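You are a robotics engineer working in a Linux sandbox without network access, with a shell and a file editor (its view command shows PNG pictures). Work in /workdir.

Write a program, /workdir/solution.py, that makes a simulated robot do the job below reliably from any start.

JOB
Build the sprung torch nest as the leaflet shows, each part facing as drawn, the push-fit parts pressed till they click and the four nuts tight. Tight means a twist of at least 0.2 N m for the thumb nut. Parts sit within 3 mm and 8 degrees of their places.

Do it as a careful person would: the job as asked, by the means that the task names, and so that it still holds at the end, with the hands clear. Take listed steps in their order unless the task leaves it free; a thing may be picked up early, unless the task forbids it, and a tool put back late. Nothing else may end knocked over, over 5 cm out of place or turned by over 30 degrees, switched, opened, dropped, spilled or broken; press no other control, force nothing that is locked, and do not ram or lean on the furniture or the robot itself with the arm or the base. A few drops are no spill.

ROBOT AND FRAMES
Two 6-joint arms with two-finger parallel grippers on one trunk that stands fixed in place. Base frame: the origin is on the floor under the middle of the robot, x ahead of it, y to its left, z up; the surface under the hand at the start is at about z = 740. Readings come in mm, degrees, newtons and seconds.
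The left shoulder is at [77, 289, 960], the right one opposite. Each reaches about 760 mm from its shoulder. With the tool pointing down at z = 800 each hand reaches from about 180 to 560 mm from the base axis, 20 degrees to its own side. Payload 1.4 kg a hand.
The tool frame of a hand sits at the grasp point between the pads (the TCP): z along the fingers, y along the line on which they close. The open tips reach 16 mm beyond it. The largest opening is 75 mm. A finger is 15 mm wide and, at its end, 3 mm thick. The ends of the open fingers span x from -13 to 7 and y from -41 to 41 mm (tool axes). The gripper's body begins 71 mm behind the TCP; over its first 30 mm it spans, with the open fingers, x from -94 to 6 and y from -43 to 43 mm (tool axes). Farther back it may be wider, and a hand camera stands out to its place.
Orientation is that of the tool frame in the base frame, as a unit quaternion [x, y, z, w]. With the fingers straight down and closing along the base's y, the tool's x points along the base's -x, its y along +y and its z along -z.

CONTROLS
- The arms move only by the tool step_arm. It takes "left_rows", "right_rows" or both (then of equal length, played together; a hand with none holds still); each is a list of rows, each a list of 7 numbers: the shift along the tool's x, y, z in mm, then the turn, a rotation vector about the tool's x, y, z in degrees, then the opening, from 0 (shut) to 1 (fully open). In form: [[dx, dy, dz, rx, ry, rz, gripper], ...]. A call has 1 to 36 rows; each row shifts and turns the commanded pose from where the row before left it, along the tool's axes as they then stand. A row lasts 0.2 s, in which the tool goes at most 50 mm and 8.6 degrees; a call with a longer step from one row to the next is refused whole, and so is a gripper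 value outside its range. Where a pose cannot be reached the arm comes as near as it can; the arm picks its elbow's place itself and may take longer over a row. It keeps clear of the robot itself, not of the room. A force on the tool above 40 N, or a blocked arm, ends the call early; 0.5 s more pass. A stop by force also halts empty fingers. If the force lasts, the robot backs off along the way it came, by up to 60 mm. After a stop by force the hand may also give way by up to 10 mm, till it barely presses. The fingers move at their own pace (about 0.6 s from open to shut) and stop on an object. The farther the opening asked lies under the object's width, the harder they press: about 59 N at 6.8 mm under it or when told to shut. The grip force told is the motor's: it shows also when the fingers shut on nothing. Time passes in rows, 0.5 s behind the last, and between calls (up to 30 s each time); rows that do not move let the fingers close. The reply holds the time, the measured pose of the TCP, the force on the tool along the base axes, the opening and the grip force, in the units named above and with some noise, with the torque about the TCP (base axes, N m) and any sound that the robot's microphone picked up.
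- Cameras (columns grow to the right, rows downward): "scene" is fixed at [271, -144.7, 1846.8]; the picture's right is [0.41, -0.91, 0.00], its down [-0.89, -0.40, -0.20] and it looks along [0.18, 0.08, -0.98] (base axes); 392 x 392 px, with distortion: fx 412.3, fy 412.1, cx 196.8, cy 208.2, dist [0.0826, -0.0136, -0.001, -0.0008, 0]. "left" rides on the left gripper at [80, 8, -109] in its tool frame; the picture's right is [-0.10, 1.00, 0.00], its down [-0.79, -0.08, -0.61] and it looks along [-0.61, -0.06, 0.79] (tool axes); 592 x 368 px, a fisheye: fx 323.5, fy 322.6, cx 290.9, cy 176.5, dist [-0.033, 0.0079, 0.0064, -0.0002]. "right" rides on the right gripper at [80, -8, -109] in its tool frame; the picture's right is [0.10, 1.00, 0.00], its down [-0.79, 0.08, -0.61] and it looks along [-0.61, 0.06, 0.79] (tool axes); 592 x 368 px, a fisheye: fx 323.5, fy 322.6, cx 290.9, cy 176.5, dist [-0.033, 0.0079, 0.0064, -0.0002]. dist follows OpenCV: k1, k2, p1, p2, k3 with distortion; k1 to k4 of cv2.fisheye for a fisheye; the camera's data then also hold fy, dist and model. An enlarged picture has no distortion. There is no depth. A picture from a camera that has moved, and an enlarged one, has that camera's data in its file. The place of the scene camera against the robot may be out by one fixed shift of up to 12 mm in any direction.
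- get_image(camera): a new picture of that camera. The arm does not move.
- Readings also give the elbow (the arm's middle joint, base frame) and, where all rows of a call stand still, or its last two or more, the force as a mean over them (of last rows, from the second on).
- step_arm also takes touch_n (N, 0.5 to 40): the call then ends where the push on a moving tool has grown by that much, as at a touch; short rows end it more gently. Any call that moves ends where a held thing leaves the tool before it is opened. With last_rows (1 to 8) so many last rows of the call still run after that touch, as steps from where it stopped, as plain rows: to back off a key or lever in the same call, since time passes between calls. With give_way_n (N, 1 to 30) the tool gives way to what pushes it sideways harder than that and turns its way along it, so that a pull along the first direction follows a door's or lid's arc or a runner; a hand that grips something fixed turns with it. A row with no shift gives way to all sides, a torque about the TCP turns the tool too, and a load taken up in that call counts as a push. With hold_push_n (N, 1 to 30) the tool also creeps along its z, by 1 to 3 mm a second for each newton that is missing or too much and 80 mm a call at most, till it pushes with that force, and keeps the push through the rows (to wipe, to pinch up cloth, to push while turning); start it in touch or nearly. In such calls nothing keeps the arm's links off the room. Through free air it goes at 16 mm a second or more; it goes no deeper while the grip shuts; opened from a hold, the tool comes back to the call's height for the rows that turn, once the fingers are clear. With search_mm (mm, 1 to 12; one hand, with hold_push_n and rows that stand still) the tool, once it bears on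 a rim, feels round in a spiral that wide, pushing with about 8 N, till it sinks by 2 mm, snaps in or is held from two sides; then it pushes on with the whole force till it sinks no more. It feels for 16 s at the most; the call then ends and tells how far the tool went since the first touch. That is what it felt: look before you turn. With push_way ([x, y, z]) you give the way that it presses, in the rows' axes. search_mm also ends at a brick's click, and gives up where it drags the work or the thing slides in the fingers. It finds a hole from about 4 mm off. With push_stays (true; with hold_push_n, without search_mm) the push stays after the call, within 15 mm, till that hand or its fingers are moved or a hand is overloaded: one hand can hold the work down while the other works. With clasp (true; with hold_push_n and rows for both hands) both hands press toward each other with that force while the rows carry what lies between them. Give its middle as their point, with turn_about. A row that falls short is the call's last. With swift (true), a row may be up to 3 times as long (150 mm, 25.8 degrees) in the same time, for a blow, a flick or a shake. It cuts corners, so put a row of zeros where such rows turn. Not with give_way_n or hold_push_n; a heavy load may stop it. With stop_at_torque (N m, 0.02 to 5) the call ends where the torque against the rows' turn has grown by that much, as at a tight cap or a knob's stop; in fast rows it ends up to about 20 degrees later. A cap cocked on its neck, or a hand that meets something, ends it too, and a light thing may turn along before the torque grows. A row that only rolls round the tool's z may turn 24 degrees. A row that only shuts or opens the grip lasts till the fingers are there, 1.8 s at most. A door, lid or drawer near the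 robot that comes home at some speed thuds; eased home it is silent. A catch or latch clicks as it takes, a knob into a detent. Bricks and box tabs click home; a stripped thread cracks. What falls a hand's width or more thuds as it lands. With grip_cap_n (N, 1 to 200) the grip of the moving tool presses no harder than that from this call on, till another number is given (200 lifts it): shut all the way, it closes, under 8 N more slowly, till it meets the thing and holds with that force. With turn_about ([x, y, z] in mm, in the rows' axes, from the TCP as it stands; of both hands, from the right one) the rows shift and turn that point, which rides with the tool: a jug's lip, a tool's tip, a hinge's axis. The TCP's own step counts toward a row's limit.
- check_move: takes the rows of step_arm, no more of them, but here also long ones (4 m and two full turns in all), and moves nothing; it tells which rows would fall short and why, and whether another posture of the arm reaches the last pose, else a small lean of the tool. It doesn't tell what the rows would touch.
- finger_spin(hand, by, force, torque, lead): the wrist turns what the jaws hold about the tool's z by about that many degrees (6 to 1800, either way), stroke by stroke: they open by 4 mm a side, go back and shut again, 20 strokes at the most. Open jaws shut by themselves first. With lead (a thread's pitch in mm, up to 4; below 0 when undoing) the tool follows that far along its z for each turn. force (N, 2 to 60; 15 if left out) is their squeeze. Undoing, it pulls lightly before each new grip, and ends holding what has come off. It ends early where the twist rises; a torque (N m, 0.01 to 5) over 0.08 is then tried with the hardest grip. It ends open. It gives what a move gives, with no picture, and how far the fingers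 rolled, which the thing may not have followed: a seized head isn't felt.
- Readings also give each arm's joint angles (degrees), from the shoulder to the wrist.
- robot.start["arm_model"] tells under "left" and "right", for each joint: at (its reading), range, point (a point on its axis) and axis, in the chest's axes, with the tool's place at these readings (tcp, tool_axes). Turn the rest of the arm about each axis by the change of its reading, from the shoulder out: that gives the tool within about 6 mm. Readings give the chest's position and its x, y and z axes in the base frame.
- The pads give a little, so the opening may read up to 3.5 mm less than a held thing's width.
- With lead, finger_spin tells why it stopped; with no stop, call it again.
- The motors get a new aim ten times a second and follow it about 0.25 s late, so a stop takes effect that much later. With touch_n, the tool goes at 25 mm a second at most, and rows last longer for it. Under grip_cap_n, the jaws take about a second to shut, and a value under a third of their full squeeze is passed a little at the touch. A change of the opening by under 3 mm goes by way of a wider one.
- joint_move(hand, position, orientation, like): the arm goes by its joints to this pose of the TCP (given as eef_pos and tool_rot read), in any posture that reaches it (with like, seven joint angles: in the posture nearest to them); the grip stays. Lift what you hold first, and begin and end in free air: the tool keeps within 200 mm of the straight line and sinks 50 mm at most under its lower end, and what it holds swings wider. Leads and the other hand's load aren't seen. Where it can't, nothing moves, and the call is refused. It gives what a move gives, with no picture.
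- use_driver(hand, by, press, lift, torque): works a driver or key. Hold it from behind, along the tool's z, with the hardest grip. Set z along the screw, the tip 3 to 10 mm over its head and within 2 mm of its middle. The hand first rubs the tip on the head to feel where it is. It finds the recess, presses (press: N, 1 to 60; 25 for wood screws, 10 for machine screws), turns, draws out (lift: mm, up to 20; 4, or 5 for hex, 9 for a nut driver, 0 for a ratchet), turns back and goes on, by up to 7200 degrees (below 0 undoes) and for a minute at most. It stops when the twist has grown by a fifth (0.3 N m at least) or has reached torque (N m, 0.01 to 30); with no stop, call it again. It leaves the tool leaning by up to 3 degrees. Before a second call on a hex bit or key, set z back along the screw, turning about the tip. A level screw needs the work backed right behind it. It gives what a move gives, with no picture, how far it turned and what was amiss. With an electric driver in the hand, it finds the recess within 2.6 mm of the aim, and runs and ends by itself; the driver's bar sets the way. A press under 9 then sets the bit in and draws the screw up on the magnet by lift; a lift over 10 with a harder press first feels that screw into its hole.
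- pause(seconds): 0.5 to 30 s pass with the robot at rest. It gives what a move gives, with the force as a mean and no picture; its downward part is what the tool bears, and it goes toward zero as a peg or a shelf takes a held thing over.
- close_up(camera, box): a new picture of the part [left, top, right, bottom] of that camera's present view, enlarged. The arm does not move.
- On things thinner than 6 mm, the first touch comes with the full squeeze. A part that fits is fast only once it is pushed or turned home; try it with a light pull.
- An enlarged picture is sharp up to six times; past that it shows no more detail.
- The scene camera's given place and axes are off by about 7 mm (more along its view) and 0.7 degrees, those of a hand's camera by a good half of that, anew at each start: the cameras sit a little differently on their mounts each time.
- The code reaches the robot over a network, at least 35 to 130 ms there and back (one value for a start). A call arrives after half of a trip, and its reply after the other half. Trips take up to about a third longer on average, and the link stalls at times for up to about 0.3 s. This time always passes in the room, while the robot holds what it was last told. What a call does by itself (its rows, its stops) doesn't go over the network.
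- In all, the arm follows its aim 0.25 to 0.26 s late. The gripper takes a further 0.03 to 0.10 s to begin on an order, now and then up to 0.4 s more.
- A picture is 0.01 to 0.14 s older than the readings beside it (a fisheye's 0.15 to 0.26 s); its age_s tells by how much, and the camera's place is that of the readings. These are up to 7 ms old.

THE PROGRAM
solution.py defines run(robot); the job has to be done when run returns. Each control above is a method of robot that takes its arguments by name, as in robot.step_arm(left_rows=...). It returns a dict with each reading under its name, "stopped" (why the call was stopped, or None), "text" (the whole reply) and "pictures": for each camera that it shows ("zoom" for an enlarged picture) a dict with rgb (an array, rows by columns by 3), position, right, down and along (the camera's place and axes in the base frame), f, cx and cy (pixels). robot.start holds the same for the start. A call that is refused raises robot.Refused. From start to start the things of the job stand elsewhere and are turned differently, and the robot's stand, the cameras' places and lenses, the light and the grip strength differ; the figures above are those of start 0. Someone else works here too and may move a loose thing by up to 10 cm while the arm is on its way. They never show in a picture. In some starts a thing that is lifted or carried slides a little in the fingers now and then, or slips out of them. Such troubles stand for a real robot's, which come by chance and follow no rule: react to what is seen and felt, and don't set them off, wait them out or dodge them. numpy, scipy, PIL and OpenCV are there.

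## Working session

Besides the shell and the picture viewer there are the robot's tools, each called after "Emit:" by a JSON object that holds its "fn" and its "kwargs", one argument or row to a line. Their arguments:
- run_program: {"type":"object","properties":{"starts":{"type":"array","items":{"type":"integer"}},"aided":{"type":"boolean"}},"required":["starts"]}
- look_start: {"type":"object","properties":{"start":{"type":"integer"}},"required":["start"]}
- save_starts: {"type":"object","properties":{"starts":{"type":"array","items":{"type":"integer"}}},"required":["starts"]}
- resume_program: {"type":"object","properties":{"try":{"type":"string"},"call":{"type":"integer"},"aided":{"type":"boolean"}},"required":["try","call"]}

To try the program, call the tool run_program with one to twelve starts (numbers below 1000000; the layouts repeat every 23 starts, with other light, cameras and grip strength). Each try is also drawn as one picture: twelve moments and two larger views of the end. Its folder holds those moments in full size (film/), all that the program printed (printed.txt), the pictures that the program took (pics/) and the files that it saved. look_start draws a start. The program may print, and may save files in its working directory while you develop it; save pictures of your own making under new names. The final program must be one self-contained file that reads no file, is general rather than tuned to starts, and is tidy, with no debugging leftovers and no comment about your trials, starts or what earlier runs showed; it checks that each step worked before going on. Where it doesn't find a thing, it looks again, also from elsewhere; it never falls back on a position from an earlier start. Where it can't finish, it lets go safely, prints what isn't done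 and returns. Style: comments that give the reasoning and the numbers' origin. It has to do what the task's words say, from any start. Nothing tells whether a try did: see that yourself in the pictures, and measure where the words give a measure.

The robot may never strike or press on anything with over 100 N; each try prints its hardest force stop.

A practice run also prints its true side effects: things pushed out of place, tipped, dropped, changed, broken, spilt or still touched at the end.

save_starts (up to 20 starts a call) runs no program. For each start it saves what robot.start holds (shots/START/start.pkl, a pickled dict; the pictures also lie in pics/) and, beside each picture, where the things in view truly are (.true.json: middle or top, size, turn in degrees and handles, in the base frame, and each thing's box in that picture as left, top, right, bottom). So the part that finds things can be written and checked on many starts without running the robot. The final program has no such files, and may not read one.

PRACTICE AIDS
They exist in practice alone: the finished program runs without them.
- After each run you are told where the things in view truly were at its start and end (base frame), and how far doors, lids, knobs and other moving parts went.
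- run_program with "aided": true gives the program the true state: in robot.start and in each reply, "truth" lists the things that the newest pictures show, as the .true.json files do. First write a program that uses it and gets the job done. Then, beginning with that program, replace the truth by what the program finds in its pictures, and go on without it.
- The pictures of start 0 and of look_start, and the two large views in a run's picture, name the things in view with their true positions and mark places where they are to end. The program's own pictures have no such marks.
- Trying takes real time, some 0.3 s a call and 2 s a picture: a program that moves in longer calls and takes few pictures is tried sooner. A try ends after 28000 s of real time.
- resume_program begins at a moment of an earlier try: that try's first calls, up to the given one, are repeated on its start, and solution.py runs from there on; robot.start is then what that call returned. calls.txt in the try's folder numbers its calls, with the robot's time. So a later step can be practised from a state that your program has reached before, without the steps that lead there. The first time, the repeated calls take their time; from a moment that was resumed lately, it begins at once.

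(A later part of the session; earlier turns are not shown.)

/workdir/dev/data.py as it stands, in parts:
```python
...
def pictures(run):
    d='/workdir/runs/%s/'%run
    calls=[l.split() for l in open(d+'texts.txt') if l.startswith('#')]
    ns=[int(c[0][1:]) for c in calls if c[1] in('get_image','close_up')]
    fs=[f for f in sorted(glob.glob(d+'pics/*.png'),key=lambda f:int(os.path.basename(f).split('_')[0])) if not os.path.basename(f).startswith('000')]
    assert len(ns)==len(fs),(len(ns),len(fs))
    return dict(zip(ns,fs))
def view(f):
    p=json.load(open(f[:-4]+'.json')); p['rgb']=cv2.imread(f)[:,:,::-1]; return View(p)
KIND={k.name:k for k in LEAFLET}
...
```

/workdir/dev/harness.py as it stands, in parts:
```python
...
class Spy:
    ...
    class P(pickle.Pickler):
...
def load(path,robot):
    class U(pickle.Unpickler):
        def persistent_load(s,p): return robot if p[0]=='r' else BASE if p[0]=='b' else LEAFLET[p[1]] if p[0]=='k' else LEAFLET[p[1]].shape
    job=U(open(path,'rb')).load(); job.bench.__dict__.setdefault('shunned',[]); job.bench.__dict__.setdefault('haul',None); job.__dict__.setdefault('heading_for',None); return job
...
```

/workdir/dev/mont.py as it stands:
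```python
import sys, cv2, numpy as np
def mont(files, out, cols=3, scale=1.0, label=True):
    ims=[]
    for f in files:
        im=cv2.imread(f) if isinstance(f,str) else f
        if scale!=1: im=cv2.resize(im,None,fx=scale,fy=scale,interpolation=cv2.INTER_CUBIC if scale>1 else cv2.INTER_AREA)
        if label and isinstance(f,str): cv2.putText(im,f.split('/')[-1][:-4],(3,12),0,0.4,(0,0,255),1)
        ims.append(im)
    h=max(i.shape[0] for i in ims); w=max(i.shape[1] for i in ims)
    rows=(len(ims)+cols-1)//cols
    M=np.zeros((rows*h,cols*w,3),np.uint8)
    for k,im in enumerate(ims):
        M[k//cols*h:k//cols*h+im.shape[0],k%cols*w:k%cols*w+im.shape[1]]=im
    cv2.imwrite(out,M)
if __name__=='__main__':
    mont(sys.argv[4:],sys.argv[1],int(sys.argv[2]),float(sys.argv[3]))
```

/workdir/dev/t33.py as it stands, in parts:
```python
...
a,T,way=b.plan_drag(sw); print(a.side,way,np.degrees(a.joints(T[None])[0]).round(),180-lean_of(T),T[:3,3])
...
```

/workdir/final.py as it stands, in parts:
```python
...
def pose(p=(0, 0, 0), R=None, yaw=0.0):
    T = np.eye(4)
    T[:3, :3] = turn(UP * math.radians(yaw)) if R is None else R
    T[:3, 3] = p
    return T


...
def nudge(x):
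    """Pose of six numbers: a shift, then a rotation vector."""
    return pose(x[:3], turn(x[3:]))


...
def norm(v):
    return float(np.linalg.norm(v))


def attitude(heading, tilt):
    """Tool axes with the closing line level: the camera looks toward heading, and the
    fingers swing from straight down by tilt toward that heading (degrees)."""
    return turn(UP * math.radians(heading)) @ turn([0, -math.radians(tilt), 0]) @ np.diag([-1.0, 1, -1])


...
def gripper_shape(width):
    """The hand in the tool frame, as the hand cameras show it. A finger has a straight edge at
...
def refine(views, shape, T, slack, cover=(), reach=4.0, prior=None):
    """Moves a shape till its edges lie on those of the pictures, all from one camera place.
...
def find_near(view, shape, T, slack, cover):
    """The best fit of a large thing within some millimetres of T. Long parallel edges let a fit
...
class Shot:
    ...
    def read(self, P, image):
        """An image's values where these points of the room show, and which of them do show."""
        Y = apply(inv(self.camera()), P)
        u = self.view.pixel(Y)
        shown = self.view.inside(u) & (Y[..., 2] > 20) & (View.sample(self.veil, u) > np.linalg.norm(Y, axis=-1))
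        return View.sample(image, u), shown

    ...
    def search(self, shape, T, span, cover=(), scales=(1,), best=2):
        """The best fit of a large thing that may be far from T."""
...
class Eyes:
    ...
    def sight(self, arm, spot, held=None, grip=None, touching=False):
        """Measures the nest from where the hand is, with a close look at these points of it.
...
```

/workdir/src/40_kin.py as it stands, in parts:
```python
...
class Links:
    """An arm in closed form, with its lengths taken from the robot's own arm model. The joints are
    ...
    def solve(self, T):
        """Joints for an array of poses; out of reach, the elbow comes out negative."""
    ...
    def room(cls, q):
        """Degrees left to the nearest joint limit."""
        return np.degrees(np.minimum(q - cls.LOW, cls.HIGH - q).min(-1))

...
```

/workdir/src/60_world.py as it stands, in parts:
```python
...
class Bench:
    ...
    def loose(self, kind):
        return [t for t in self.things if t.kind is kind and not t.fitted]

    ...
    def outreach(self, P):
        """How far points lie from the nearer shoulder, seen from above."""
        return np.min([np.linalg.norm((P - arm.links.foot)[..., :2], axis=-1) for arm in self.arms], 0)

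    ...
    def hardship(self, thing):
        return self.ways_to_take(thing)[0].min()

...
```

```bash
cd /workdir; cat src/30_view.py; awk '/^\[2(1[4-9]|[2-5][0-9]) /' runs/052_start62/out.txt | cut -c1-150 | head -40;  python3 - <<'E'
import sys,glob; sys.path.insert(0,'dev')
from mont import mont
fs=sorted(f for f in glob.glob('runs/052_start62/dbg/*sight.jpg') if 215<=int(f.split('/')[-1][:4])<=250)
mont(fs[:4],'v/a.png',2)
E
```

```text
# ---------------------------------------------------------------- pictures and pose fitting

class View:
    """One picture with its lens. Points are in the camera's frame: x right, y down, z along."""
    BARE = 323.5                    # focal length of a hand camera's own picture, from the task

    def __init__(self, pic):
        self.focal = np.array([pic["f"], pic.get("fy", pic["f"])])
        self.centre = np.array([pic["cx"], pic["cy"]])
        self.model, self.dist = pic.get("model"), pic.get("dist")
        self.given = pose(pic["position"], Rotation.from_matrix(np.c_[pic["right"], pic["down"], pic["along"]]).as_matrix())
        self.rgb = cv2.GaussianBlur(pic["rgb"].astype(np.float32), (0, 0), 0.7)
        self.size = np.array(self.rgb.shape[1::-1])
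        # Brightness and two colour differences. Colour counts for more, as shadows leave it alone.
        mix = np.array([[0.3, 0.5, 0.2], [1.2, -1.2, 0], [0, -1.2, 1.2]], np.float32)
        self.tint = cv2.transform(self.rgb, mix)

    def pixel(self, Y):
        if self.model == "fisheye":
            r = np.maximum(np.hypot(Y[..., 0], Y[..., 1]), 1e-9)
            a = np.arctan2(r, Y[..., 2])
            xy = Y[..., :2] * (a * np.polyval([*self.dist[::-1], 1], a * a) / r)[..., None]
        else:
            xy = Y[..., :2] / np.maximum(Y[..., 2:], 1e-3)
            if self.dist is not None:
                k1, k2, p1, p2, k3 = self.dist
                x, y, r2 = xy[..., 0], xy[..., 1], (xy ** 2).sum(-1)
                s = np.polyval([k3, k2, k1, 1], np.minimum(r2, 2))
                xy = np.stack([x * s + 2 * p1 * x * y + p2 * (r2 + 2 * x * x),
                               y * s + p1 * (r2 + 2 * y * y) + 2 * p2 * x * y], -1)
        return xy * self.focal + self.centre

    def ray(self, u):
        """Unit rays of pixels: the lens law undone by iteration."""
        want = (np.asarray(u, float) - self.centre) / self.focal
        xy = want.copy()
        for _ in range(8):
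            if self.model == "fisheye":
                a = np.linalg.norm(xy, axis=-1, keepdims=True)
                Y = np.concatenate([xy * np.sinc(a / math.pi), np.cos(a)], -1)
            else:
                Y = np.concatenate([xy, np.ones_like(xy[..., :1])], -1)
            xy = xy + want - (self.pixel(Y) - self.centre) / self.focal
        return unit(Y)

    def inside(self, u, margin=2):
        return ((u >= margin) & (u <= self.size - 1 - margin)).all(-1)

    @staticmethod
    def sample(image, u):
        flat = u.reshape(-1, 2).astype(np.float32)
        rows = np.vstack([flat, np.zeros((-len(flat) % 512, 2), np.float32)]).reshape(-1, 512, 2)
        out = cv2.remap(image, rows, None, cv2.INTER_LINEAR, borderMode=cv2.BORDER_REPLICATE)
        return out.reshape(-1, *image.shape[2:])[:len(flat)].reshape(*u.shape[:-1], *image.shape[2:])

    def silhouette(self, shape, T, grow=0):
        """The pixels that a shape at pose T covers, made wider by grow pixels."""
        mask = np.zeros(self.rgb.shape[:2], np.uint8)
        for skin in shape.skins:
            Y = apply(T, skin)
            Y = Y[unit(Y)[:, 2] > 0.05]
            if len(Y) > 2:
                cv2.fillConvexPoly(mask, cv2.convexHull(np.round(self.pixel(Y)).astype(np.int32)), 1)
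        return cv2.dilate(mask, np.ones((2 * grow + 1,) * 2, np.uint8)) > 0

    def trace(self, shape, T, cover=(), most=500):
        """The visible edge points of a shape at pose T: points, pixels, inward normals, tones, weights.
        cover lists the (shape, pose) of things that may stand in front; they get 1.5 mm of margin."""
        eye = inv(T)[:3, 3]
        E = shape.outline(eye)
        Y = apply(T, E[:, :3])
        keep = (Y[:, 2] > 20) & self.inside(self.pixel(Y), 3)
        E = E[keep][::max(1, keep.sum() // (2 * most))]
        E = E[~shape.hides(eye, E[:, :3])]
        for other, To in cover:
            E = E[~other.hides(inv(To)[:3, 3], apply(inv(To) @ T, E[:, :3]), 1.5)]
        u = self.pixel(apply(T, E[:, :3]))
        along = self.pixel(apply(T, E[:, :3] + 0.1 * E[:, 3:6])) - u
        n = unit(along)[:, ::-1] * [1, -1]
        n *= np.where(((self.pixel(apply(T, E[:, :3] + 0.1 * E[:, 6:9])) - u) * n).sum(1) < 0, -1, 1)[:, None]
        # An edge seen end on crowds its points together: they count by the length that shows.
        length = np.linalg.norm(along, axis=1)
        weight = E[:, 10] * np.minimum(1, length / max(np.median(length), 1e-9)) if len(E) else length
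        return E[:, :3], u, n, E[:, 9], weight

    def contrast(self, u, n, tone, steps):
        """Strength of an edge at each of these steps along each normal, in grey levels a pixel."""
        at = u[:, None] + steps[:, None] * n[:, None]
        slope = (self.sample(self.tint, at + 0.75 * n[:, None]) - self.sample(self.tint, at - 0.75 * n[:, None])) / 1.5
        return np.linalg.norm(slope, axis=-1) * (slope[..., 0] * tone[:, None] >= 0)


class Fit:
    """A fitted pose in the camera's frame, the share of the edges that were found where it puts
    them, and the information matrix of a nudge in the shape's own frame."""

    def __init__(self, T, share=0.0, info=None):
        self.T, self.share, self.info = T, share, np.zeros((6, 6)) if info is None else info


def refine(views, shape, T, slack, cover=(), reach=4.0, prior=None):
    """Moves a shape till its edges lie on those of the pictures, all from one camera place.
    slack: expected error of the prior pose, three mm and three degrees in the shape's frame.
    reach: how far from the edges T may be, in pixels of the bare camera."""
    prior = T if prior is None else prior
    hold = np.diag(1 / np.r_[slack[:3], np.radians(slack[3:])] ** 2)
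    fit = Fit(T)
    for far in [reach * k for k in (1, 0.7, 0.45, 0.3, 0.2) if reach * k > 1] + [1.0, 0.7, 0.7]:
        rows = []
        for view in views:
            P, u, n, tone, weight = view.trace(shape, T, cover)
            if len(P) < 8:
                continue
            zoom = view.focal[0] / View.BARE
            span = max(2.0, far * zoom)
            steps = np.arange(-span - 0.5, span + 0.6, 0.5)
            g = view.contrast(u, n, tone, steps)
            # The strongest peak wins, with a leaning to near ones; a parabola gives its exact place.
            peak = (g[:, 1:-1] >= g[:, :-2]) & (g[:, 1:-1] > g[:, 2:])
            vote = np.sqrt(g[:, 1:-1]) * peak * np.exp(-0.7 * (steps[1:-1] / span) ** 2)
            k, i = vote.argmax(1) + 1, np.arange(len(g))
            lo, mid, hi = g[i, k - 1], g[i, k], g[i, k + 1]
            s = steps[k] + 0.25 * (lo - hi) / np.minimum(lo - 2 * mid + hi, -1e-6)
            seen = np.clip((mid - 1.5) / 4, 0, 1) * (vote.max(1) > 0)      # grain reaches about 1.5
            Y = apply(T, P)
            pull = np.stack([((view.pixel(Y + 0.01 * T[:3, a]) - u) * n).sum(1) / 0.01 for a in range(3)], 1)
            # Points of one picture err together, so a whole picture counts as some 40 of them.
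            sigma = 0.25 + 0.09 * zoom
            rows.append((np.c_[pull, np.cross(P, pull)] / sigma, s * (seen > 0) / sigma, seen, weight,
                         weight * min(1, 40 / weight.sum()), np.full(len(s), max(1.2, 0.3 * span / sigma))))
        if not rows:
            return Fit(T)
        A, r, seen, weight, count, scale = (np.concatenate(c) for c in zip(*rows))
        off, x = six(inv(prior) @ T), np.zeros(6)
        for _ in range(4):
            w = count * seen / (1 + ((r - A @ x) / scale) ** 2) ** 2
            info = A.T @ (A * w[:, None])
            x = np.linalg.solve(info + hold, A.T @ (w * r) - hold @ off)
        T = T @ nudge(x)
        fit = Fit(T, float((weight * np.minimum(1, 2 * seen) * (np.abs(r - A @ x) < 2.2)).sum() / weight.sum()), info)
    return fit


def slide(view, shape, T, span, cover=(), best=1, scored=False, steps=28):
    """Finds a shape up to span pixels from where T puts it: its outline is slid over the picture.
    Gives the best few poses, each T swung about the camera."""
    _, u, n, tone, weight = view.trace(shape, T, cover, 5 * steps)
    if len(u) < 8:
        return [(T, 0.0) if scored else T]
    step = max(1.0, span / steps)
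    soft = cv2.GaussianBlur(view.tint, (0, 0), 0.6 * step)
    grid = np.arange(-span, span + 0.1, step)
    d = np.stack(np.meshgrid(grid, grid), -1)
    at = u + d[:, :, None]
    slope = view.sample(soft, at + step * n) - view.sample(soft, at - step * n)
    g = np.linalg.norm(slope, axis=-1) * (slope[..., 0] * tone >= 0)
    score = ((g / (g + 15)) * view.inside(at) * weight).sum(-1).astype(np.float32)
    tops = np.argwhere(score >= cv2.dilate(score, np.ones((5, 5))))
    tops = sorted(tops, key=lambda k: -score[tuple(k)])[:best]
    mid = view.ray(u.mean(0))
    poses = [pose(R=turn(np.cross(mid, view.ray(u.mean(0) + d[tuple(k)])))) @ T for k in tops]
    return [(S, score[tuple(k)] / weight.sum()) for S, k in zip(poses, tops)] if scored else poses


def find_near(view, shape, T, slack, cover):
    """The best fit of a large thing within some millimetres of T. Long parallel edges let a fit
    stick to the wrong ones, so it starts from more and more places till the match is good."""
    fits = []
    for step, good in ((0, 0.6), (3.5, 0.42), (8, 0)):
        starts = [T @ pose((x, y, 0)) for x, y in rect(step, step)] if step else [T]
        starts += slide(view, shape, T, 14 + 3 * step, cover)
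        fits += [refine([view], shape, S, slack, cover, 10, T) for S in starts]
        fit = max(fits, key=lambda f: f.share - 0.004 * norm((f.T - T)[:3, 3]))
        if fit.share > good:
            break
    return fit
[214 366s r504 c37] leg plate right last (302,76) h150 t25 q[ 52  53  64  68 -27 -96] (556,-108) h9 t25 q[21 55 51 51  2 13]
[217 380s r516 c37] locate plate [0.71 0.72 0.55 0.36 0.4 ] [-1.32  3.63 -0.54] z -0.5 yaw 150 lean 0.3
[221 386s r520 c37] in hand plate 0.69 [-0.  -0.6  0.1  0.  -0.2 -0.1]
[221 386s r520 c37]   at grasp [ 0.5 -0.   1.  -0.2  0.1 -0.1] [ 0.03 -0.07 -1.09]
[223 388s r522 c37]   width 51.6 (np.float64(52.0), np.float64(52.0))
[229 400s r538 c38] in hand plate 0.6 [-0.8 -0.1 -0.9  0.7 -0.4 -0.1]
[229 400s r538 c38] sight 1.0 [-0.  -0.7  0.1  0.   0.1  0.4]
[229 400s r538 c38]   surprise 0 [ 0.  -0.6  0.1  0.   0.1  0.4]
[229 400s r538 c38]   seen [-2.4  1.4 41.7  1.  -0.2 -0.2] clear 11.4 []
[229 400s r538 c38]   peck
[234 411s r555 c38] in hand plate 0.58 [-0.   0.   0.1 -0.2 -0.2 -0. ]
[234 411s r555 c39] sight 0.74 [-0.9 -0.2  0.5  0.5  0.3 -0. ]
[234 411s r555 c39]   surprise 5 [-0.5 -0.   0.3  0.2  0.2  0.1]
[234 411s r555 c39]   seen [-1.8  0.2 12.4 -0.3  0.7 -0. ] clear -17.9 []
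[238 415s r562 c39] in hand plate 0.57 [-0.   0.   0.  -0.1 -0.1  0. ]
[238 415s r562 c40] sight 0.85 [ 0.9 -0.2  0.6 -0.1  0.  -0. ]
[238 415s r562 c40]   surprise 2 [ 0. -0.  0. -0.  0. -0.]
[238 415s r562 c40]   seen [-1.1  0.6  8.3  0.3  0.1 -0.3] clear -22.0 []
[238 415s r562 c40]   worst 1.6
[242 418s r569 c40] in hand plate 0.58 [-0.  0. -0.  0.  0.  0.]
[242 418s r569 c40] sight 0.84 [ 0.2  0.3 -0.1 -0.1 -0.1  0.2]
[242 418s r569 c40]   surprise 1 [ 0.  0.  0. -0. -0.  0.]
[242 418s r569 c40]   seen [-1.5 -0.6  7.8 -0.   0.2 -0.3] clear -22.5 []
[242 418s r569 c40]   worst 1.9
[246 422s r576 c41] in hand plate 0.57 [-0. -0.  0. -0. -0. -0.]
[246 422s r576 c41] sight 0.86 [-0.   0.2  0.1  0.   0.1 -0.1]
[246 422s r576 c41]   surprise 1 [-0.  0. -0.  0.  0. -0.]
[246 422s r576 c41]   seen [-0.8 -0.2  8.3  0.   0.1 -0. ] clear -22.0 []
[246 422s r576 c41]   worst 0.9
[247 426s r581 c41]   SEATED plate [ 0.1  0.6 -0.7 -0.2  0.2 -0.1] []
[253 430s r589 c42] sight 0.76 [-0.4  0.8 -0.6  0.1  0.1  0.1]
[253 430s r589 c42]   surprise 1 [-0.  0. -0.  0.  0.  0.]
[253 430s r590 c42] examine plate 0.62 [ 0.6  0.1  0.2 -0.1 -0.2 -0.3]
[253 430s r590 c43] leg guide bush right last (408,-224) h10 t10 q[11 36 95 41 -2  4] (481,-155) h19 t10 q[18 48 61 63 -3  1]
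[255 437s r597 c43] locate guide bush [0.88] [-1.38 -0.34 -0.8 ] z -0.8 yaw 0 lean 0.2
[259 442s r602 c43] in hand guide bush 0.86 [ 0.2  0.1 -0.7  0.2  0.2 -0. ]
[259 442s r602 c43]   at grasp [ 0.6  1.1 -1.  -0.2 -0.   0. ] [ 1.18 -0.79  0.84]
```

View /workdir/v/a.png

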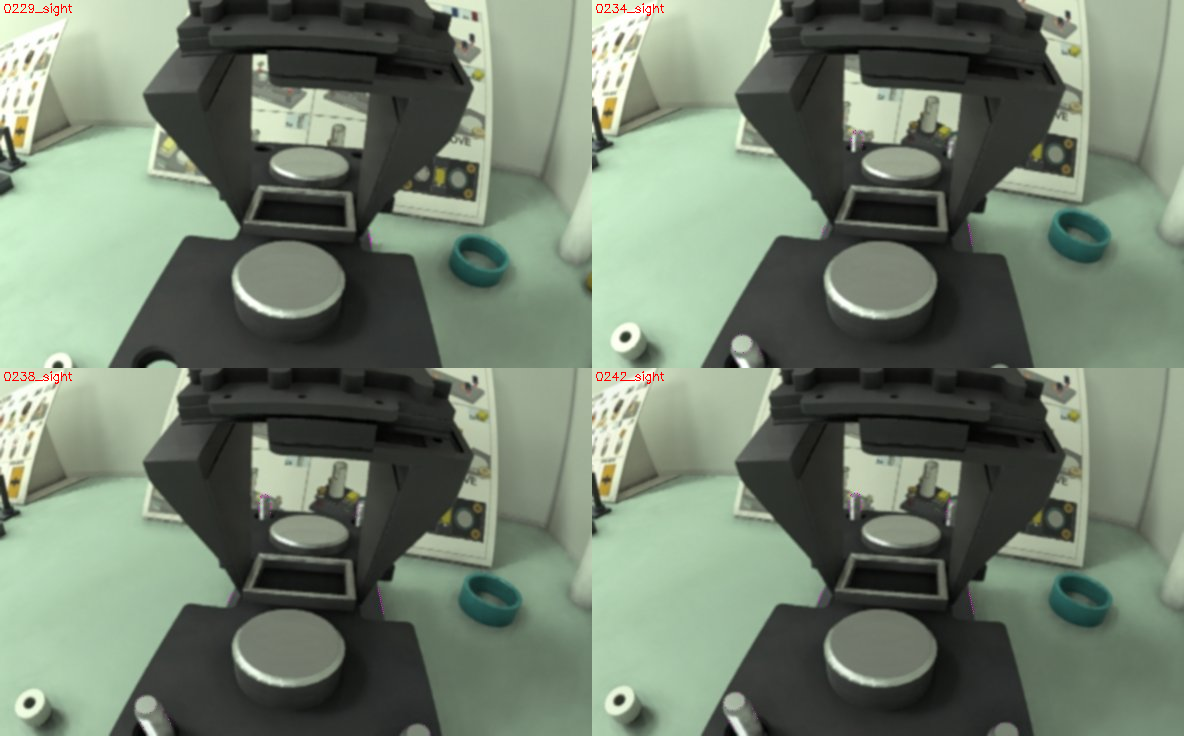

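```bash
cd /workdir/dev; cat t33.py; cat > t40.py <<'E'
from harness import *
def ld(run,which='survey'):
    return load(sorted(glob.glob('/workdir/runs/%s/ck_*%s.pkl'%(run,which)))[0],None)
if __name__=='__main__':
    job=ld('052_start65'); a=job.arms[1]; print(a.links.foot,a.links.lengths,a.links.tcp)
    rs=np.arange(600,860,1.0)
    for z in (12,25,59,87,100,125):
        out=[]
        for t in (40,50,56,60,65,70,80,90):
            R=attitude(0,t); Ts=np.array([pose(np.r_[a.links.foot[0]+r,a.links.foot[1],TABLE+z]-R@PINCH,R) for r in rs])
            ok=Links.room(a.links.solve(Ts))>2; out.append(rs[ok].max() if ok.any() else 0)
        print(z,out)
    for run in sorted(glob.glob('/workdir/runs/052_*')+glob.glob('/workdir/runs/042_*')):
        run=run.split('/')[-1]; job=ld(run); b=job.bench
        far=sorted(((round(float(b.outreach(t.T[:3,3]))),t.kind.name,t) for t in b.things),key=lambda x:-x[0])[:3]
        print(run,[(r,n,round(float(b.hardship(t)),1)) for r,n,t in far],'tube',b.loose(TUBE)[0].T[:2,3], 'shift',job.belief.x[9:12],job.belief.x[33:36])
E
python3 t40.py; sed -n 110,165p ../src/40_kin.py
```

```text
from dry2 import *
import core; core.log=print
run='049_start14'; job=old('044_start14','*survey'); b=job.bench
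sw=b.loose(SWITCH)[0]; sw.T=pose((721,-3,740),yaw=-60); sw.looked_at=True
a,T,way=b.plan_drag(sw); print(a.side,way,np.degrees(a.joints(T[None])[0]).round(),180-lean_of(T),T[:3,3])
P={n:f for n,f in zip([int(l.split()[0][1:]) for l in open(f'../runs/{run}/texts.txt') if l.startswith('#') and l.split()[1] in('get_image','close_up')],[f for f in sorted(glob.glob(f'../runs/{run}/pics/*.png'),key=lambda f:int(os.path.basename(f).split('_')[0])) if int(os.path.basename(f).split('_')[0])>0][-len([1 for l in open(f'../runs/{run}/texts.txt') if l.startswith('#') and l.split()[1] in('get_image','close_up')]):])}
for n in (28,70,100):
    d=pickle.load(open(f'../runs/{run}/dbg/{n:04d}_locate.pkl','rb')); v=view(P[n]); arm=job.arms[0]
    arm.camera=lambda x=None:d['C']; arm.width=d['width']; job.eyes.zoom=lambda *a:v
    sw.T=d['C']@d['prior']; sw.looked_at=True; job.eyes.locate(arm,sw)
[  59.9 -300.   959.9] [ 19.97 263.97 252.24  73.99] [ 43.93   0.04 166.24]
12 [np.float64(660.0), np.float64(697.0), np.float64(716.0), np.float64(728.0), np.float64(740.0), np.float64(749.0), np.float64(760.0), np.float64(760.0)]
25 [np.float64(660.0), np.float64(697.0), np.float64(717.0), np.float64(728.0), np.float64(741.0), np.float64(751.0), np.float64(763.0), np.float64(764.0)]
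59 [np.float64(657.0), np.float64(696.0), np.float64(717.0), np.float64(729.0), np.float64(743.0), np.float64(754.0), np.float64(769.0), np.float64(773.0)]
87 [np.float64(652.0), np.float64(693.0), np.float64(715.0), np.float64(728.0), np.float64(743.0), np.float64(755.0), np.float64(772.0), np.float64(779.0)]
100 [np.float64(650.0), np.float64(691.0), np.float64(714.0), np.float64(727.0), np.float64(742.0), np.float64(755.0), np.float64(773.0), np.float64(781.0)]
125 [np.float64(644.0), np.float64(687.0), np.float64(710.0), np.float64(724.0), np.float64(740.0), np.float64(754.0), np.float64(774.0), np.float64(784.0)]
042_start46 [(709, 'guide bush', 11.2), (620, 'thumb nut', 0.5), (615, 'plate', 0.3)] tube [ 436. -276.] shift [-8.01  2.35  2.82] [ 7.61 -2.31 -0.72]
042_start47 [(711, 'tube', 5.3), (648, 'blue spring', 0.9), (619, 'plate', 0.3)] tube [ 760. -424.] shift [ 9.31 -0.43  3.76] [-8.91 -0.22  0.63]
042_start48 [(692, 'sensor', 42.8), (684, 'thumb nut', 8.9), (680, 'tube', 1.7)] tube [ 728. -176.] shift [ 2.95  3.22 -0.47] [-2.54 -2.87 -0.22]
042_start49 [(665, 'thumb nut', 3.1), (650, 'guide bush', 3.0), (639, 'stop buffer', 0.5)] tube [ 684. -200.] shift [-5.39  0.28  7.03] [5.3  0.13 1.03]
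042_start50 [(675, 'guide bush', 9.2), (635, 'tube', 3.1), (627, 'guide bush', 0.4)] tube [ 692. -364.] shift [ 0.08 -1.33  2.17] [-0.55  1.26  1.43]
042_start51 [(651, 'sensor', 0.9), (649, 'limit switch', 1.4), (612, 'guide bush', 2.6)] tube [ 384. -416.] shift [-2.8   0.22  0.07] [ 3.79  0.03 -2.22]
042_start52 [(691, 'sensor', 4.8), (685, 'red spring', 3.4), (604, 'plate', 0.3)] tube [ 492. -332.] shift [-4.83  0.   -0.03] [ 5.31 -0.03 -2.47]
042_start53 [(642, 'guide bush', 2.4), (640, 'blue spring', 0.5), (621, 'plate', 0.5)] tube [ 636. -456.] shift [-8.52 -0.18  0.34] [7.93 0.56 0.26]
042_start54 [(653, 'thumb nut', 2.7), (642, 'red spring', 0.7), (610, 'plate', 0.4)] tube [ 564. -408.] shift [-13.26  -2.08   7.62] [13.21  2.17 -1.6 ]
042_start55 [(686, 'guide bush', 4.3), (660, 'thumb nut', 3.4), (659, 'plate', 1.6)] tube [ 588. -416.] shift [-5.13 -0.06  7.31] [ 5.31 -0.31  1.12]
042_start56 [(688, 'guide bush', 5.8), (647, 'stop buffer', 53.3), (646, 'red spring', 0.5)] tube [ 656. -116.] shift [-2.   -0.05 -0.63] [ 1.65 -0.15 -1.95]
042_start57 [(658, 'thumb nut', 1.6), (609, 'plate', 0.2), (600, 'tube', 2.1)] tube [ 660. -316.] shift [ 1.91 -2.16  0.43] [-1.56  1.94 -0.2 ]
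052_start58 [(699, 'thumb nut', 5.7), (634, 'plate', 0.5), (623, 'guide bush', 0.3)] tube [ 328. -340.] shift [ 0.78 -3.62  3.85] [-0.95  3.35 -1.08]
052_start59 [(647, 'ring', 1.9), (633, 'guide bush', 4.3), (614, 'blue spring', 0.3)] tube [ 636. -252.] shift [ 6.86  2.35 -0.63] [-6.28 -2.6  -1.12]
052_start60 [(719, 'limit switch', inf), (648, 'guide bush', 0.5), (647, 'guide bush', 1.4)] tube [664. -72.] shift [-5.72  0.87  0.55] [ 4.46 -0.35 -0.67]
052_start61 [(636, 'red spring', 1.2), (632, 'guide bush', 4.2), (629, 'ring', 0.8)] tube [ 624. -332.] shift [18.44  0.    5.19] [-18.14  -0.51   1.01]
052_start62 [(645, 'tube', 3.0), (606, 'ring', 0.3), (587, 'thumb nut', 2.4)] tube [ 700. -384.] shift [ 7.53 -1.34  1.44] [-7.65  1.67 -1.08]
052_start63 [(704, 'thumb nut', inf), (593, 'plate', 0.1), (585, 'ring', 2.5)] tube [ 432. -112.] shift [15.88  6.21 -0.07] [-16.18  -6.25   3.27]
052_start64 [(696, 'guide bush', 4.7), (621, 'plate', 0.5), (584, 'blue spring', 0.1)] tube [ 628. -392.] shift [-5.33 -2.79  3.36] [ 5.64  2.22 -3.45]
052_start65 [(721, 'thumb nut', inf), (687, 'stop buffer', 3.0), (644, 'guide bush', 3.1)] tube [ 332. -232.] shift [3.22 2.23 0.49] [-3.53 -2.25  1.01]
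052_start66 [(634, 'thumb nut', 2.8), (585, 'plate', 0.1), (577, 'red spring', 1.1)] tube [ 456. -248.] shift [ 6.92  2.38 -2.5 ] [-6.16 -2.26 -1.04]
052_start67 [(618, 'ring', 0.6), (614, 'plate', 0.5), (597, 'guide bush', 3.0)] tube [ 444. -316.] shift [-14.28   1.48  -4.8 ] [12.95 -1.16 -0.53]
052_start68 [(658, 'red spring', 1.5), (632, 'thumb nut', 3.1), (624, 'guide bush', 0.5)] tube [ 400. -236.] shift [-2.96  2.46  1.29] [ 3.28 -1.76 -1.06]
        for _ in range(3):
            r = six(inv(fit.T) @ predict(x))
            H = np.stack([(six(inv(fit.T) @ predict(x + 1e-5 * e)) - r) / 1e-5 for e in np.eye(51)], 1)
            miss = -r - H @ (self.x - x)
            S = H @ self.P @ H.T + noise
            K = np.linalg.solve(S, H @ self.P).T
            x = self.x + K @ miss
            if np.abs(r[:3]).max() < 3:
                break
        self.surprise = float(miss @ np.linalg.solve(S, miss))
        if self.surprise > gate:
            return False
        self.x, self.P = x, self.P - K @ S @ K.T
        return True


class Limb:
    """An arm's geometry with the errors that the belief holds for it."""

    def __init__(self, side, start, belief):
        self.side, self.belief, self.first = side, belief, 0 if side == "left" else 24
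        self.links = Links(start["arm_model"][side], np.array(start["chest position"]))
        self.seat = inv(self.read_pose(start)) @ View(start["pictures"][side]).given
        self.q = self.links.solve(self.read_pose(start))

    def read_pose(self, reply):
        return pose(reply[self.side + "_eef_pos"], Rotation.from_quat(reply[self.side + "_tool_rot"]).as_matrix())

    def errors(self, x=None):
        return (self.belief.x if x is None else x)[self.first:self.first + 24]

    @staticmethod
    def slant(q, e):
        """Joint errors at q: the offsets, and sag by how level the link behind each joint lies."""
        d = np.broadcast_to(e[Belief.OFFSET], q.shape).copy()
        d[..., 1:4] += e[Belief.SAG] * np.sin(np.cumsum(q[..., 1:4], -1))
        return d

    def tool(self, q=None, x=None):
        """The tool's true pose at these joint readings."""
        q, e = self.q if q is None else q, self.errors(x)
        return shifted(self.links.chain(q + self.slant(q, e))[0], e[Belief.SHIFT]) @ nudge(e[Belief.REST])

    def mount(self, x=None):
        return self.seat @ nudge(self.errors(x)[Belief.SEAT])

    def camera(self, x=None):
        return self.tool(x=x) @ self.mount(x)

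    def joints(self, T):
        """The joint readings that put the tool truly at T (an array of poses)."""
        e = self.errors()
        T = T @ inv(nudge(e[Belief.REST]))
        T[..., :3, 3] -= e[Belief.SHIFT]
        q = self.links.solve(T)
        return q - self.slant(q - self.slant(q, e), e)
```

```bash
cd /workdir; python3 - <<'E'
import sys,glob; sys.path.insert(0,'dev')
from mont import mont
import cv2
d='runs/052_start58/dbg/'
ims=[]
for n in (274,283,287): ims+=[cv2.imread(d+'%04d_sight.jpg'%n),cv2.resize(cv2.imread(d+'%04d_sightz.jpg'%n),(368,368))]
mont(ims,'v/a.png',2)
E
python3 - <<'E'
import re,glob
import numpy as np
rows=[]
for f in glob.glob('/workdir/runs/052_*/out.txt')+glob.glob('/workdir/runs/04[24]_*/out.txt'):
    leg='';sh=0
    for l in open(f):
        if '] leg ' in l or '] strokes' in l: leg=l.split('] ',1)[1].strip(); k=0
        m=re.search(r'\] sight ([\d.]+)',l)
        if m: sh=float(m[1]); sl=l.strip()
        m=re.search(r'surprise (\d+)',l)
        if m and leg: k+=1; rows.append((int(m[1]),sh,f.split('/')[3],k,sl,leg[:24]+leg[-45:]))
s=np.array([r[0] for r in rows]); print(len(s),np.percentile(s,[50,90,99,99.5,99.9]))
for r in sorted(rows,reverse=True)[:25]: print(r[0],*r[2:])
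E
cat dev/data.py | head -40; ls runs/052_start58/pics | wc -l
```

```text
1955 [  4.    13.    44.    74.23 206.46]
387 052_start58 1 [274 460s r642 c39] sight 0.6 [ 4.7  1.1 -6.3  3.8 -4.6  2.3] leg guide bush right las(535,-132) h-87 t0 q[ 14  58  42  81  -2 103]
216 052_start58 4 [287 478s r685 c41] sight 0.62 [-2.9  3.2  1.9  0.9 -1.1 -2.3] leg guide bush right las(535,-132) h-87 t0 q[ 14  58  42  81  -2 103]
206 042_start56 2 [316 611s r869 c109] sight 0.55 [ 2.3 -4.   3.7  1.1 -2.6 -1.9] leg guide bush right las-2  -4] (492,25) h31 t30 q[37 50 59 38  2  4]
149 042_start50 1 [1365 2522s r4021 c265] sight 0.57 [-3.3 -2.9 -3.8 -0.5  2.5 -1.6] leg tube right last (449 (570,-18) h42 t35 q[ 27  54  42  50 -10 -13]
144 042_start46 2 [377 673s r979 c97] sight 0.7 [ 5.9  1.2 -8.6  0.1 -5.1 -0.7] leg guide bush right las2 -6] (651,-108) h14 t40 q[19 61 43 34  4  1]
122 052_start62 2 [319 540s r769 c50] sight 0.53 [-1.3  1.4  1.9  0.1  2.  -2.6] leg guide bush right las9 -35] (633,-63) h19 t40 q[22 65 36 40 -1  5]
94 042_start48 2 [284 540s r720 c107] sight 0.54 [ 0.4 -0.7 -8.6 -0.5 -0.3 -0.1] leg stop buffer right la0  3] (583,-115) h29 t30 q[19 57 54 37 -6 -8]
80 044_start17 3 [123 256s r427 c57] sight 0.74 [-4.5  7.3  0.8  0.2  0.2  0. ] leg stop buffer right la16 12] (650,-26) h25 t45 q[25 78 20 41  1 -4]
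78 052_start68 6 [257 465s r586 c40] sight 0.6 [ 0.1  2.4 -0.2  1.7 -0.1  0. ] leg plate left last (663 (545,-58) h-0 t40 q[-41  65  34  50 -27 -36]
75 052_start61 2 [508 886s r1164 c78] sight 0.43 [ 0.9 -1.8 -1.6 -0.   1.   1.4] leg guide bush left last(585,-21) h-30 t35 q[-33  59  43  38  -2  -2]
74 042_start48 2 [647 1137s r1510 c184] sight 0.38 [ 0.8 -2.  -1.1 -0.2  1.1  1.2] leg guide bush left last (616,29) h-30 t40 q[-26  61  42  34   0   6]
69 052_start67 2 [205 389s r476 c33] sight 0.73 [-0.4 -0.4 -1.2 -1.4  0.4  0.5] leg blue spring right la -12] (689,-113) h18 t45 q[17 67 40 25  1  3]
65 044_start17 2 [119 250s r416 c55] sight 0.74 [-3.   7.6  0.5  0.1  0.1 -0.1] leg stop buffer right la16 12] (650,-26) h25 t45 q[25 78 20 41  1 -4]
65 052_start68 2 [288 511s r661 c45] sight 0.5 [ 0.8 -1.3 -4.3  0.1  1.3  0. ] leg guide bush left last (516,29) h-30 t25 q[-31  53  53  51  -3  -4]
62 044_start18 2 [339 643s r936 c106] sight 0.55 [-0.7 -0.7 -2.1  1.   1.   0.2] leg guide bush right las-1 -1] (461,-80) h37 t10 q[30 48 60 58 -1 -1]
59 042_start50 2 [525 1028s r1376 c170] sight 0.51 [ 0.7 -2.5  0.5 -0.1 -0.9 -1.1] leg guide bush right las2 -2] (585,-156) h13 t35 q[16 47 66 33  1  2]
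56 044_start22 2 [333 652s r1048 c117] sight 0.6 [ 2.1  0.7 -1.7  1.3  1.1  0.5] leg guide bush right las2 10] (515,-142) h19 t10 q[20 54 48 67  0 -2]
51 042_start50 2 [1369 2528s r4030 c267] sight 0.71 [-0.9  1.6  1.7  0.1 -0.5  1.4] leg tube right last (449 (570,-18) h42 t35 q[ 27  54  42  50 -10 -13]
48 052_start62 1 [314 528s r747 c49] sight 0.47 [ 4.1 -1.1 -4.9  0.1 -3.2  0.8] leg guide bush right las9 -35] (633,-63) h19 t40 q[22 65 36 40 -1  5]
44 042_start54 2 [383 708s r986 c104] sight 0.73 [ 0.8  1.2 -2.1  1.1  0.7  0.3] leg guide bush right las1  2] (510,-190) h10 t18 q[14 39 75 43  0  5]
44 052_start58 8 [325 544s r803 c44] sight 0.6 [-1.4 -2.4 -2.  -1.1  1.  -0. ] leg guide bush right las(535,-132) h-87 t0 q[ 14  58  42  81  -2 103]
43 044_start15 1 [47 105s r210 c33] sight 0.68 [-6.3  8.9  4.3 -0.   0.3  0.2] leg limit switch right l(553,-112) h90 t30 q[ 16  70  26  80 -29 -72]
42 042_start57 2 [66 148s r282 c42] sight 0.67 [ 0.8 -0.3 -1.7  1.3  0.   0. ] leg limit switch left la (542,-50) h-7 t35 q[-39  65  39  44 -16 -27]
38 052_start59 2 [314 599s r746 c58] sight 0.58 [ 1.3  1.  -3.7  1.2 -0.6 -0.1] leg guide bush left last (503,26) h-31 t25 q[-33  48  61  41  -1   1]
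37 044_start17 3 [206 413s r629 c80] sight 0.62 [ 2.8 -3.2 -3.  -0.5 -0.4 -0. ] leg stop buffer right la(647,-130) h36 t40 q[ 14  74  26  47 -13 -20]
from core import *
import json
def pictures(run):
    d='/workdir/runs/%s/'%run
    calls=[l.split() for l in open(d+'texts.txt') if l.startswith('#')]
    ns=[int(c[0][1:]) for c in calls if c[1] in('get_image','close_up')]
    fs=[f for f in sorted(glob.glob(d+'pics/*.png'),key=lambda f:int(os.path.basename(f).split('_')[0])) if not os.path.basename(f).startswith('000')]
    assert len(ns)==len(fs),(len(ns),len(fs))
    return dict(zip(ns,fs))
def view(f):
    p=json.load(open(f[:-4]+'.json')); p['rgb']=cv2.imread(f)[:,:,::-1]; return View(p)
KIND={k.name:k for k in LEAFLET}
def sights(run):
    P=pictures(run); out=[]
    for f in sorted(glob.glob('/workdir/runs/%s/dbg/*_sight.pkl'%run)):
        n=int(os.path.basename(f)[:4]); s=pickle.load(open(f,'rb')); h=f.replace('_sight','_hand')
        h=pickle.load(open(h,'rb')) if os.path.exists(h) else None
        out.append(dict(run=run,n=n,whole=view(P[n-1]),zoom=view(P[n]),B=s['T'],hand=h,s=s))
    return out
def cover_of(d,held=True):
    h=d['hand']; return [(gripper_shape(h['width']),inv(h['mount']))]+([(KIND[h['kind']].shape,h['T'])] if held else [])
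268
```

View /workdir/v/a.png

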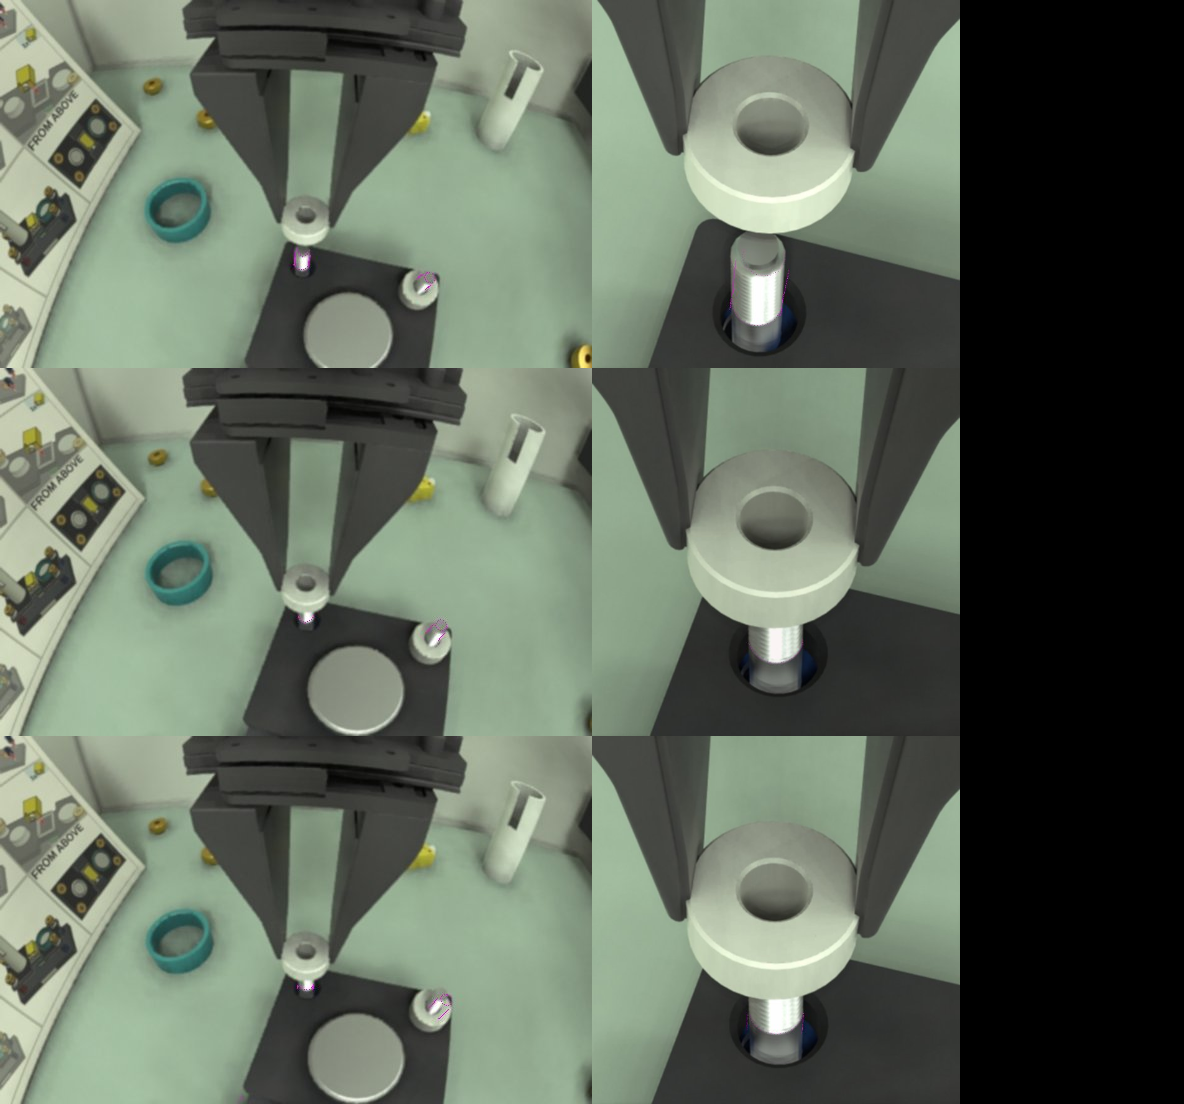

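```bash
cd /workdir/dev; cat > t41.py <<'E'
from harness import *
from data import pictures,view,KIND
import re,time
res=[]
for s in sys.argv[1:]:
    run='052_start'+s; d='/workdir/runs/%s/'%run; P=pictures(run)
    cks=sorted(glob.glob(d+'ck_*.pkl')); lines=open(d+'out.txt').read().splitlines()
    for i,l in enumerate(lines):
        m=re.match(r'\[(\d+) .*\] sight ([\d.]+) \[(.*)\]',l)
        if not m or 'surprise' not in lines[i+1]: continue
        n=int(m[1]); ck=[c for c in cks if int(os.path.basename(c)[3:7])<n][-1]
        sur=int(re.search(r'surprise (\d+)',lines[i+1])[1])
        if not('plate' in ck or 'bush' in ck) or not os.path.exists(d+'dbg/%04d_hand.pkl'%n): continue
        if sur<14 and n%5: continue
        job=load(ck,None); b=job.bench
        if b.members: continue
        T=pickle.load(open(d+'dbg/%04d_sight.pkl'%n,'rb'))['T']; h=pickle.load(open(d+'dbg/%04d_hand.pkl'%n,'rb'))
        x=np.array(m[3].split(),float); prior=T@inv(nudge(np.r_[x[:3],np.radians(x[3:])]))
        views=[view(P[n]),view(P[n-1])]; hand=[(gripper_shape(h['width']),inv(h['mount'])),(KIND[h['kind']].shape,h['T'])]
        cover=[(t.kind.shape,prior@t.T) for t in b.things if t.fitted]+hand
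        slack=[6,6,4,1.5,1.5,1.5]; S=PLATE.seats[0]; t0=time.time()
        pl=find_near(views[1],PLATE.shape,prior@S,slack,[c for c in cover if c[0] is not PLATE.shape]); ps=pl.T@inv(S)
        f1=max((refine(views,BASE,prior,slack,cover,r,prior) for r in (1.2,3)),key=lambda f:f.share)
        f2=max((refine(views,BASE,ps,slack,cover,r,prior) for r in (1.2,3)),key=lambda f:f.share)
        f3=max((refine(views,BASE,ps,[2,2,1,0.5,0.5,1],cover,r,ps) for r in (1.2,3,5)),key=lambda f:f.share)
        post=min(BUSH.seats,key=lambda s:norm((prior@s-h['T'])[:3,3]))@pose(UP*30)
        e=lambda A:(inv(ps@post)@A@post)[:3,3].round(1)
        print(s,n,'sur',sur,'old',m[2],e(T),'prior %.2f'%f1.share,e(f1.T),'plate %.2f'%pl.share,'%.2f'%f2.share,e(f2.T),'%.2f'%f3.share,e(f3.T))
E
python3 t41.py 58 59 61 62 67 68
```

```text
58 274 sur 387 old 0.6 [-4.5 -2.2  4.9] prior 0.76 [-2.9 -0.9  4.1] plate 0.60 0.73 [-2.5 -0.8  3.3] 0.73 [-2.2 -0.7  2.9]
58 287 sur 216 old 0.62 [-4.8  0.2  6. ] prior 0.80 [-1.4  1.2  0.4] plate 0.57 0.78 [-1.3  1.3  0.3] 0.82 [-0.8  1.1  0.4]
59 314 sur 38 old 0.58 [-0.3  0.7 -3.7] prior 0.42 [-0.2  0.7  1.9] plate 0.61 0.54 [-0.4  0.  -0.5] 0.51 [-0.6  0.2 -0.7]
59 335 sur 4 old 0.72 [-0.5  0.1  0.6] prior 0.71 [-0.5  0.2  0.5] plate 0.66 0.73 [-0.5  0.2  0.5] 0.73 [-0.5  0.2  0.5]
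59 340 sur 26 old 0.62 [ 0.7  0.2 -2.5] prior 0.59 [ 0.9  0.1 -1.7] plate 0.69 0.62 [ 0.6 -0.1 -0.2] 0.62 [ 0.5 -0.1  0. ]
59 360 sur 0 old 0.79 [-0.5  0.4  0.2] prior 0.79 [-0.5  0.4  0.2] plate 0.71 0.80 [-0.5  0.4  0.2] 0.79 [-0.5  0.4  0.2]
59 365 sur 2 old 0.67 [-0.4  0.3  0.3] prior 0.44 [ 0.2 -0.4  2.3] plate 0.75 0.68 [-0.4  0.3  0.3] 0.68 [-0.4  0.3  0.3]
59 385 sur 2 old 0.79 [-0.2 -0.2  0.7] prior 0.78 [-0.2 -0.3  0.7] plate 0.83 0.79 [-0.2 -0.2  0.7] 0.78 [-0.2 -0.2  0.7]
61 425 sur 5 old 0.74 [-0.3 -0.3  0.5] prior 0.38 [-1.8 -0.9  0.7] plate 0.71 0.74 [-0.3 -0.2  0.5] 0.75 [-0.3 -0.3  0.5]
61 430 sur 9 old 0.79 [ 0.1 -1.1  0.9] prior 0.40 [-1.1  0.   1.7] plate 0.69 0.79 [ 0.1 -1.1  0.9] 0.79 [ 0.1 -1.   0.9]
61 503 sur 17 old 0.64 [-0.4 -0.4  0.8] prior 0.55 [-1.3 -1.6  0.5] plate 0.59 0.70 [-0.5 -0.3  0.8] 0.70 [-0.4 -0.3  0.8]
61 508 sur 75 old 0.43 [ 1.1 -3.2  2. ] prior 0.41 [0.1 1.6 2.1] plate 0.54 0.61 [-0.6 -0.4  0.7] 0.60 [-0.6 -0.4  0.7]
62 269 sur 14 old 0.71 [-1.  -1.   0.4] prior 0.84 [-0.4 -0.1  0.6] plate 0.52 0.77 [-0.2  0.5 -0.3] 0.76 [-1.  -0.7  0.3]
62 314 sur 48 old 0.47 [-1.6  0.3 -0.1] prior 0.57 [-1.2  0.6  0.7] plate 0.74 0.57 [-1.2  0.6  0.7] 0.57 [-1.2  0.5  0.7]
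62 319 sur 122 old 0.53 [ 2.9 -2.7  0.1] prior 0.52 [ 0.1 -0.   0.7] plate 0.66 0.60 [-2.  -0.3  1.3] 0.61 [-2.  -0.3  1.3]
62 342 sur 15 old 0.78 [-0.5 -0.   0.6] prior 0.65 [ 1.7  0.9 -1. ] plate 0.61 0.77 [-0.5 -0.   0.6] 0.77 [-0.5 -0.   0.6]
67 364 sur 31 old 0.6 [ 0.5  0.4 -1. ] prior 0.70 [ 0.1 -0.2  0.3] plate 0.72 0.70 [ 0.1 -0.2  0.3] 0.70 [ 0.  -0.3  0.3]
67 556 sur 25 old 0.7 [0.1 0.2 0.3] prior 0.36 [ 0.5 -3.4  0.4] plate 0.70 0.75 [-0.1 -0.1  0.4] 0.75 [-0.1 -0.1  0.5]
68 288 sur 65 old 0.5 [ 0.  -0.1 -1.2] prior 0.59 [-2.   0.6  0.4] plate 0.60 0.60 [-2.1  0.4  0.6] 0.61 [-2.1  0.5  0.5]
68 319 sur 22 old 0.61 [ 0.6 -0.9 -2.6] prior 0.70 [-0.5 -0.8  0.5] plate 0.74 0.71 [-0.5 -0.7  0.5] 0.71 [-0.5 -0.7  0.5]
68 365 sur 1 old 0.64 [-0.7 -0.3  0.9] prior 0.64 [-0.7 -0.3  0.9] plate 0.61 0.65 [-0.7 -0.3  0.9] 0.65 [-0.7 -0.3  0.9]
68 370 sur 7 old 0.71 [-0.8 -0.3  0.8] prior 0.47 [ 0.6 -0.   2.4] plate 0.54 0.68 [-0.8 -0.3  0.8] 0.70 [-0.8 -0.3  0.8]
```

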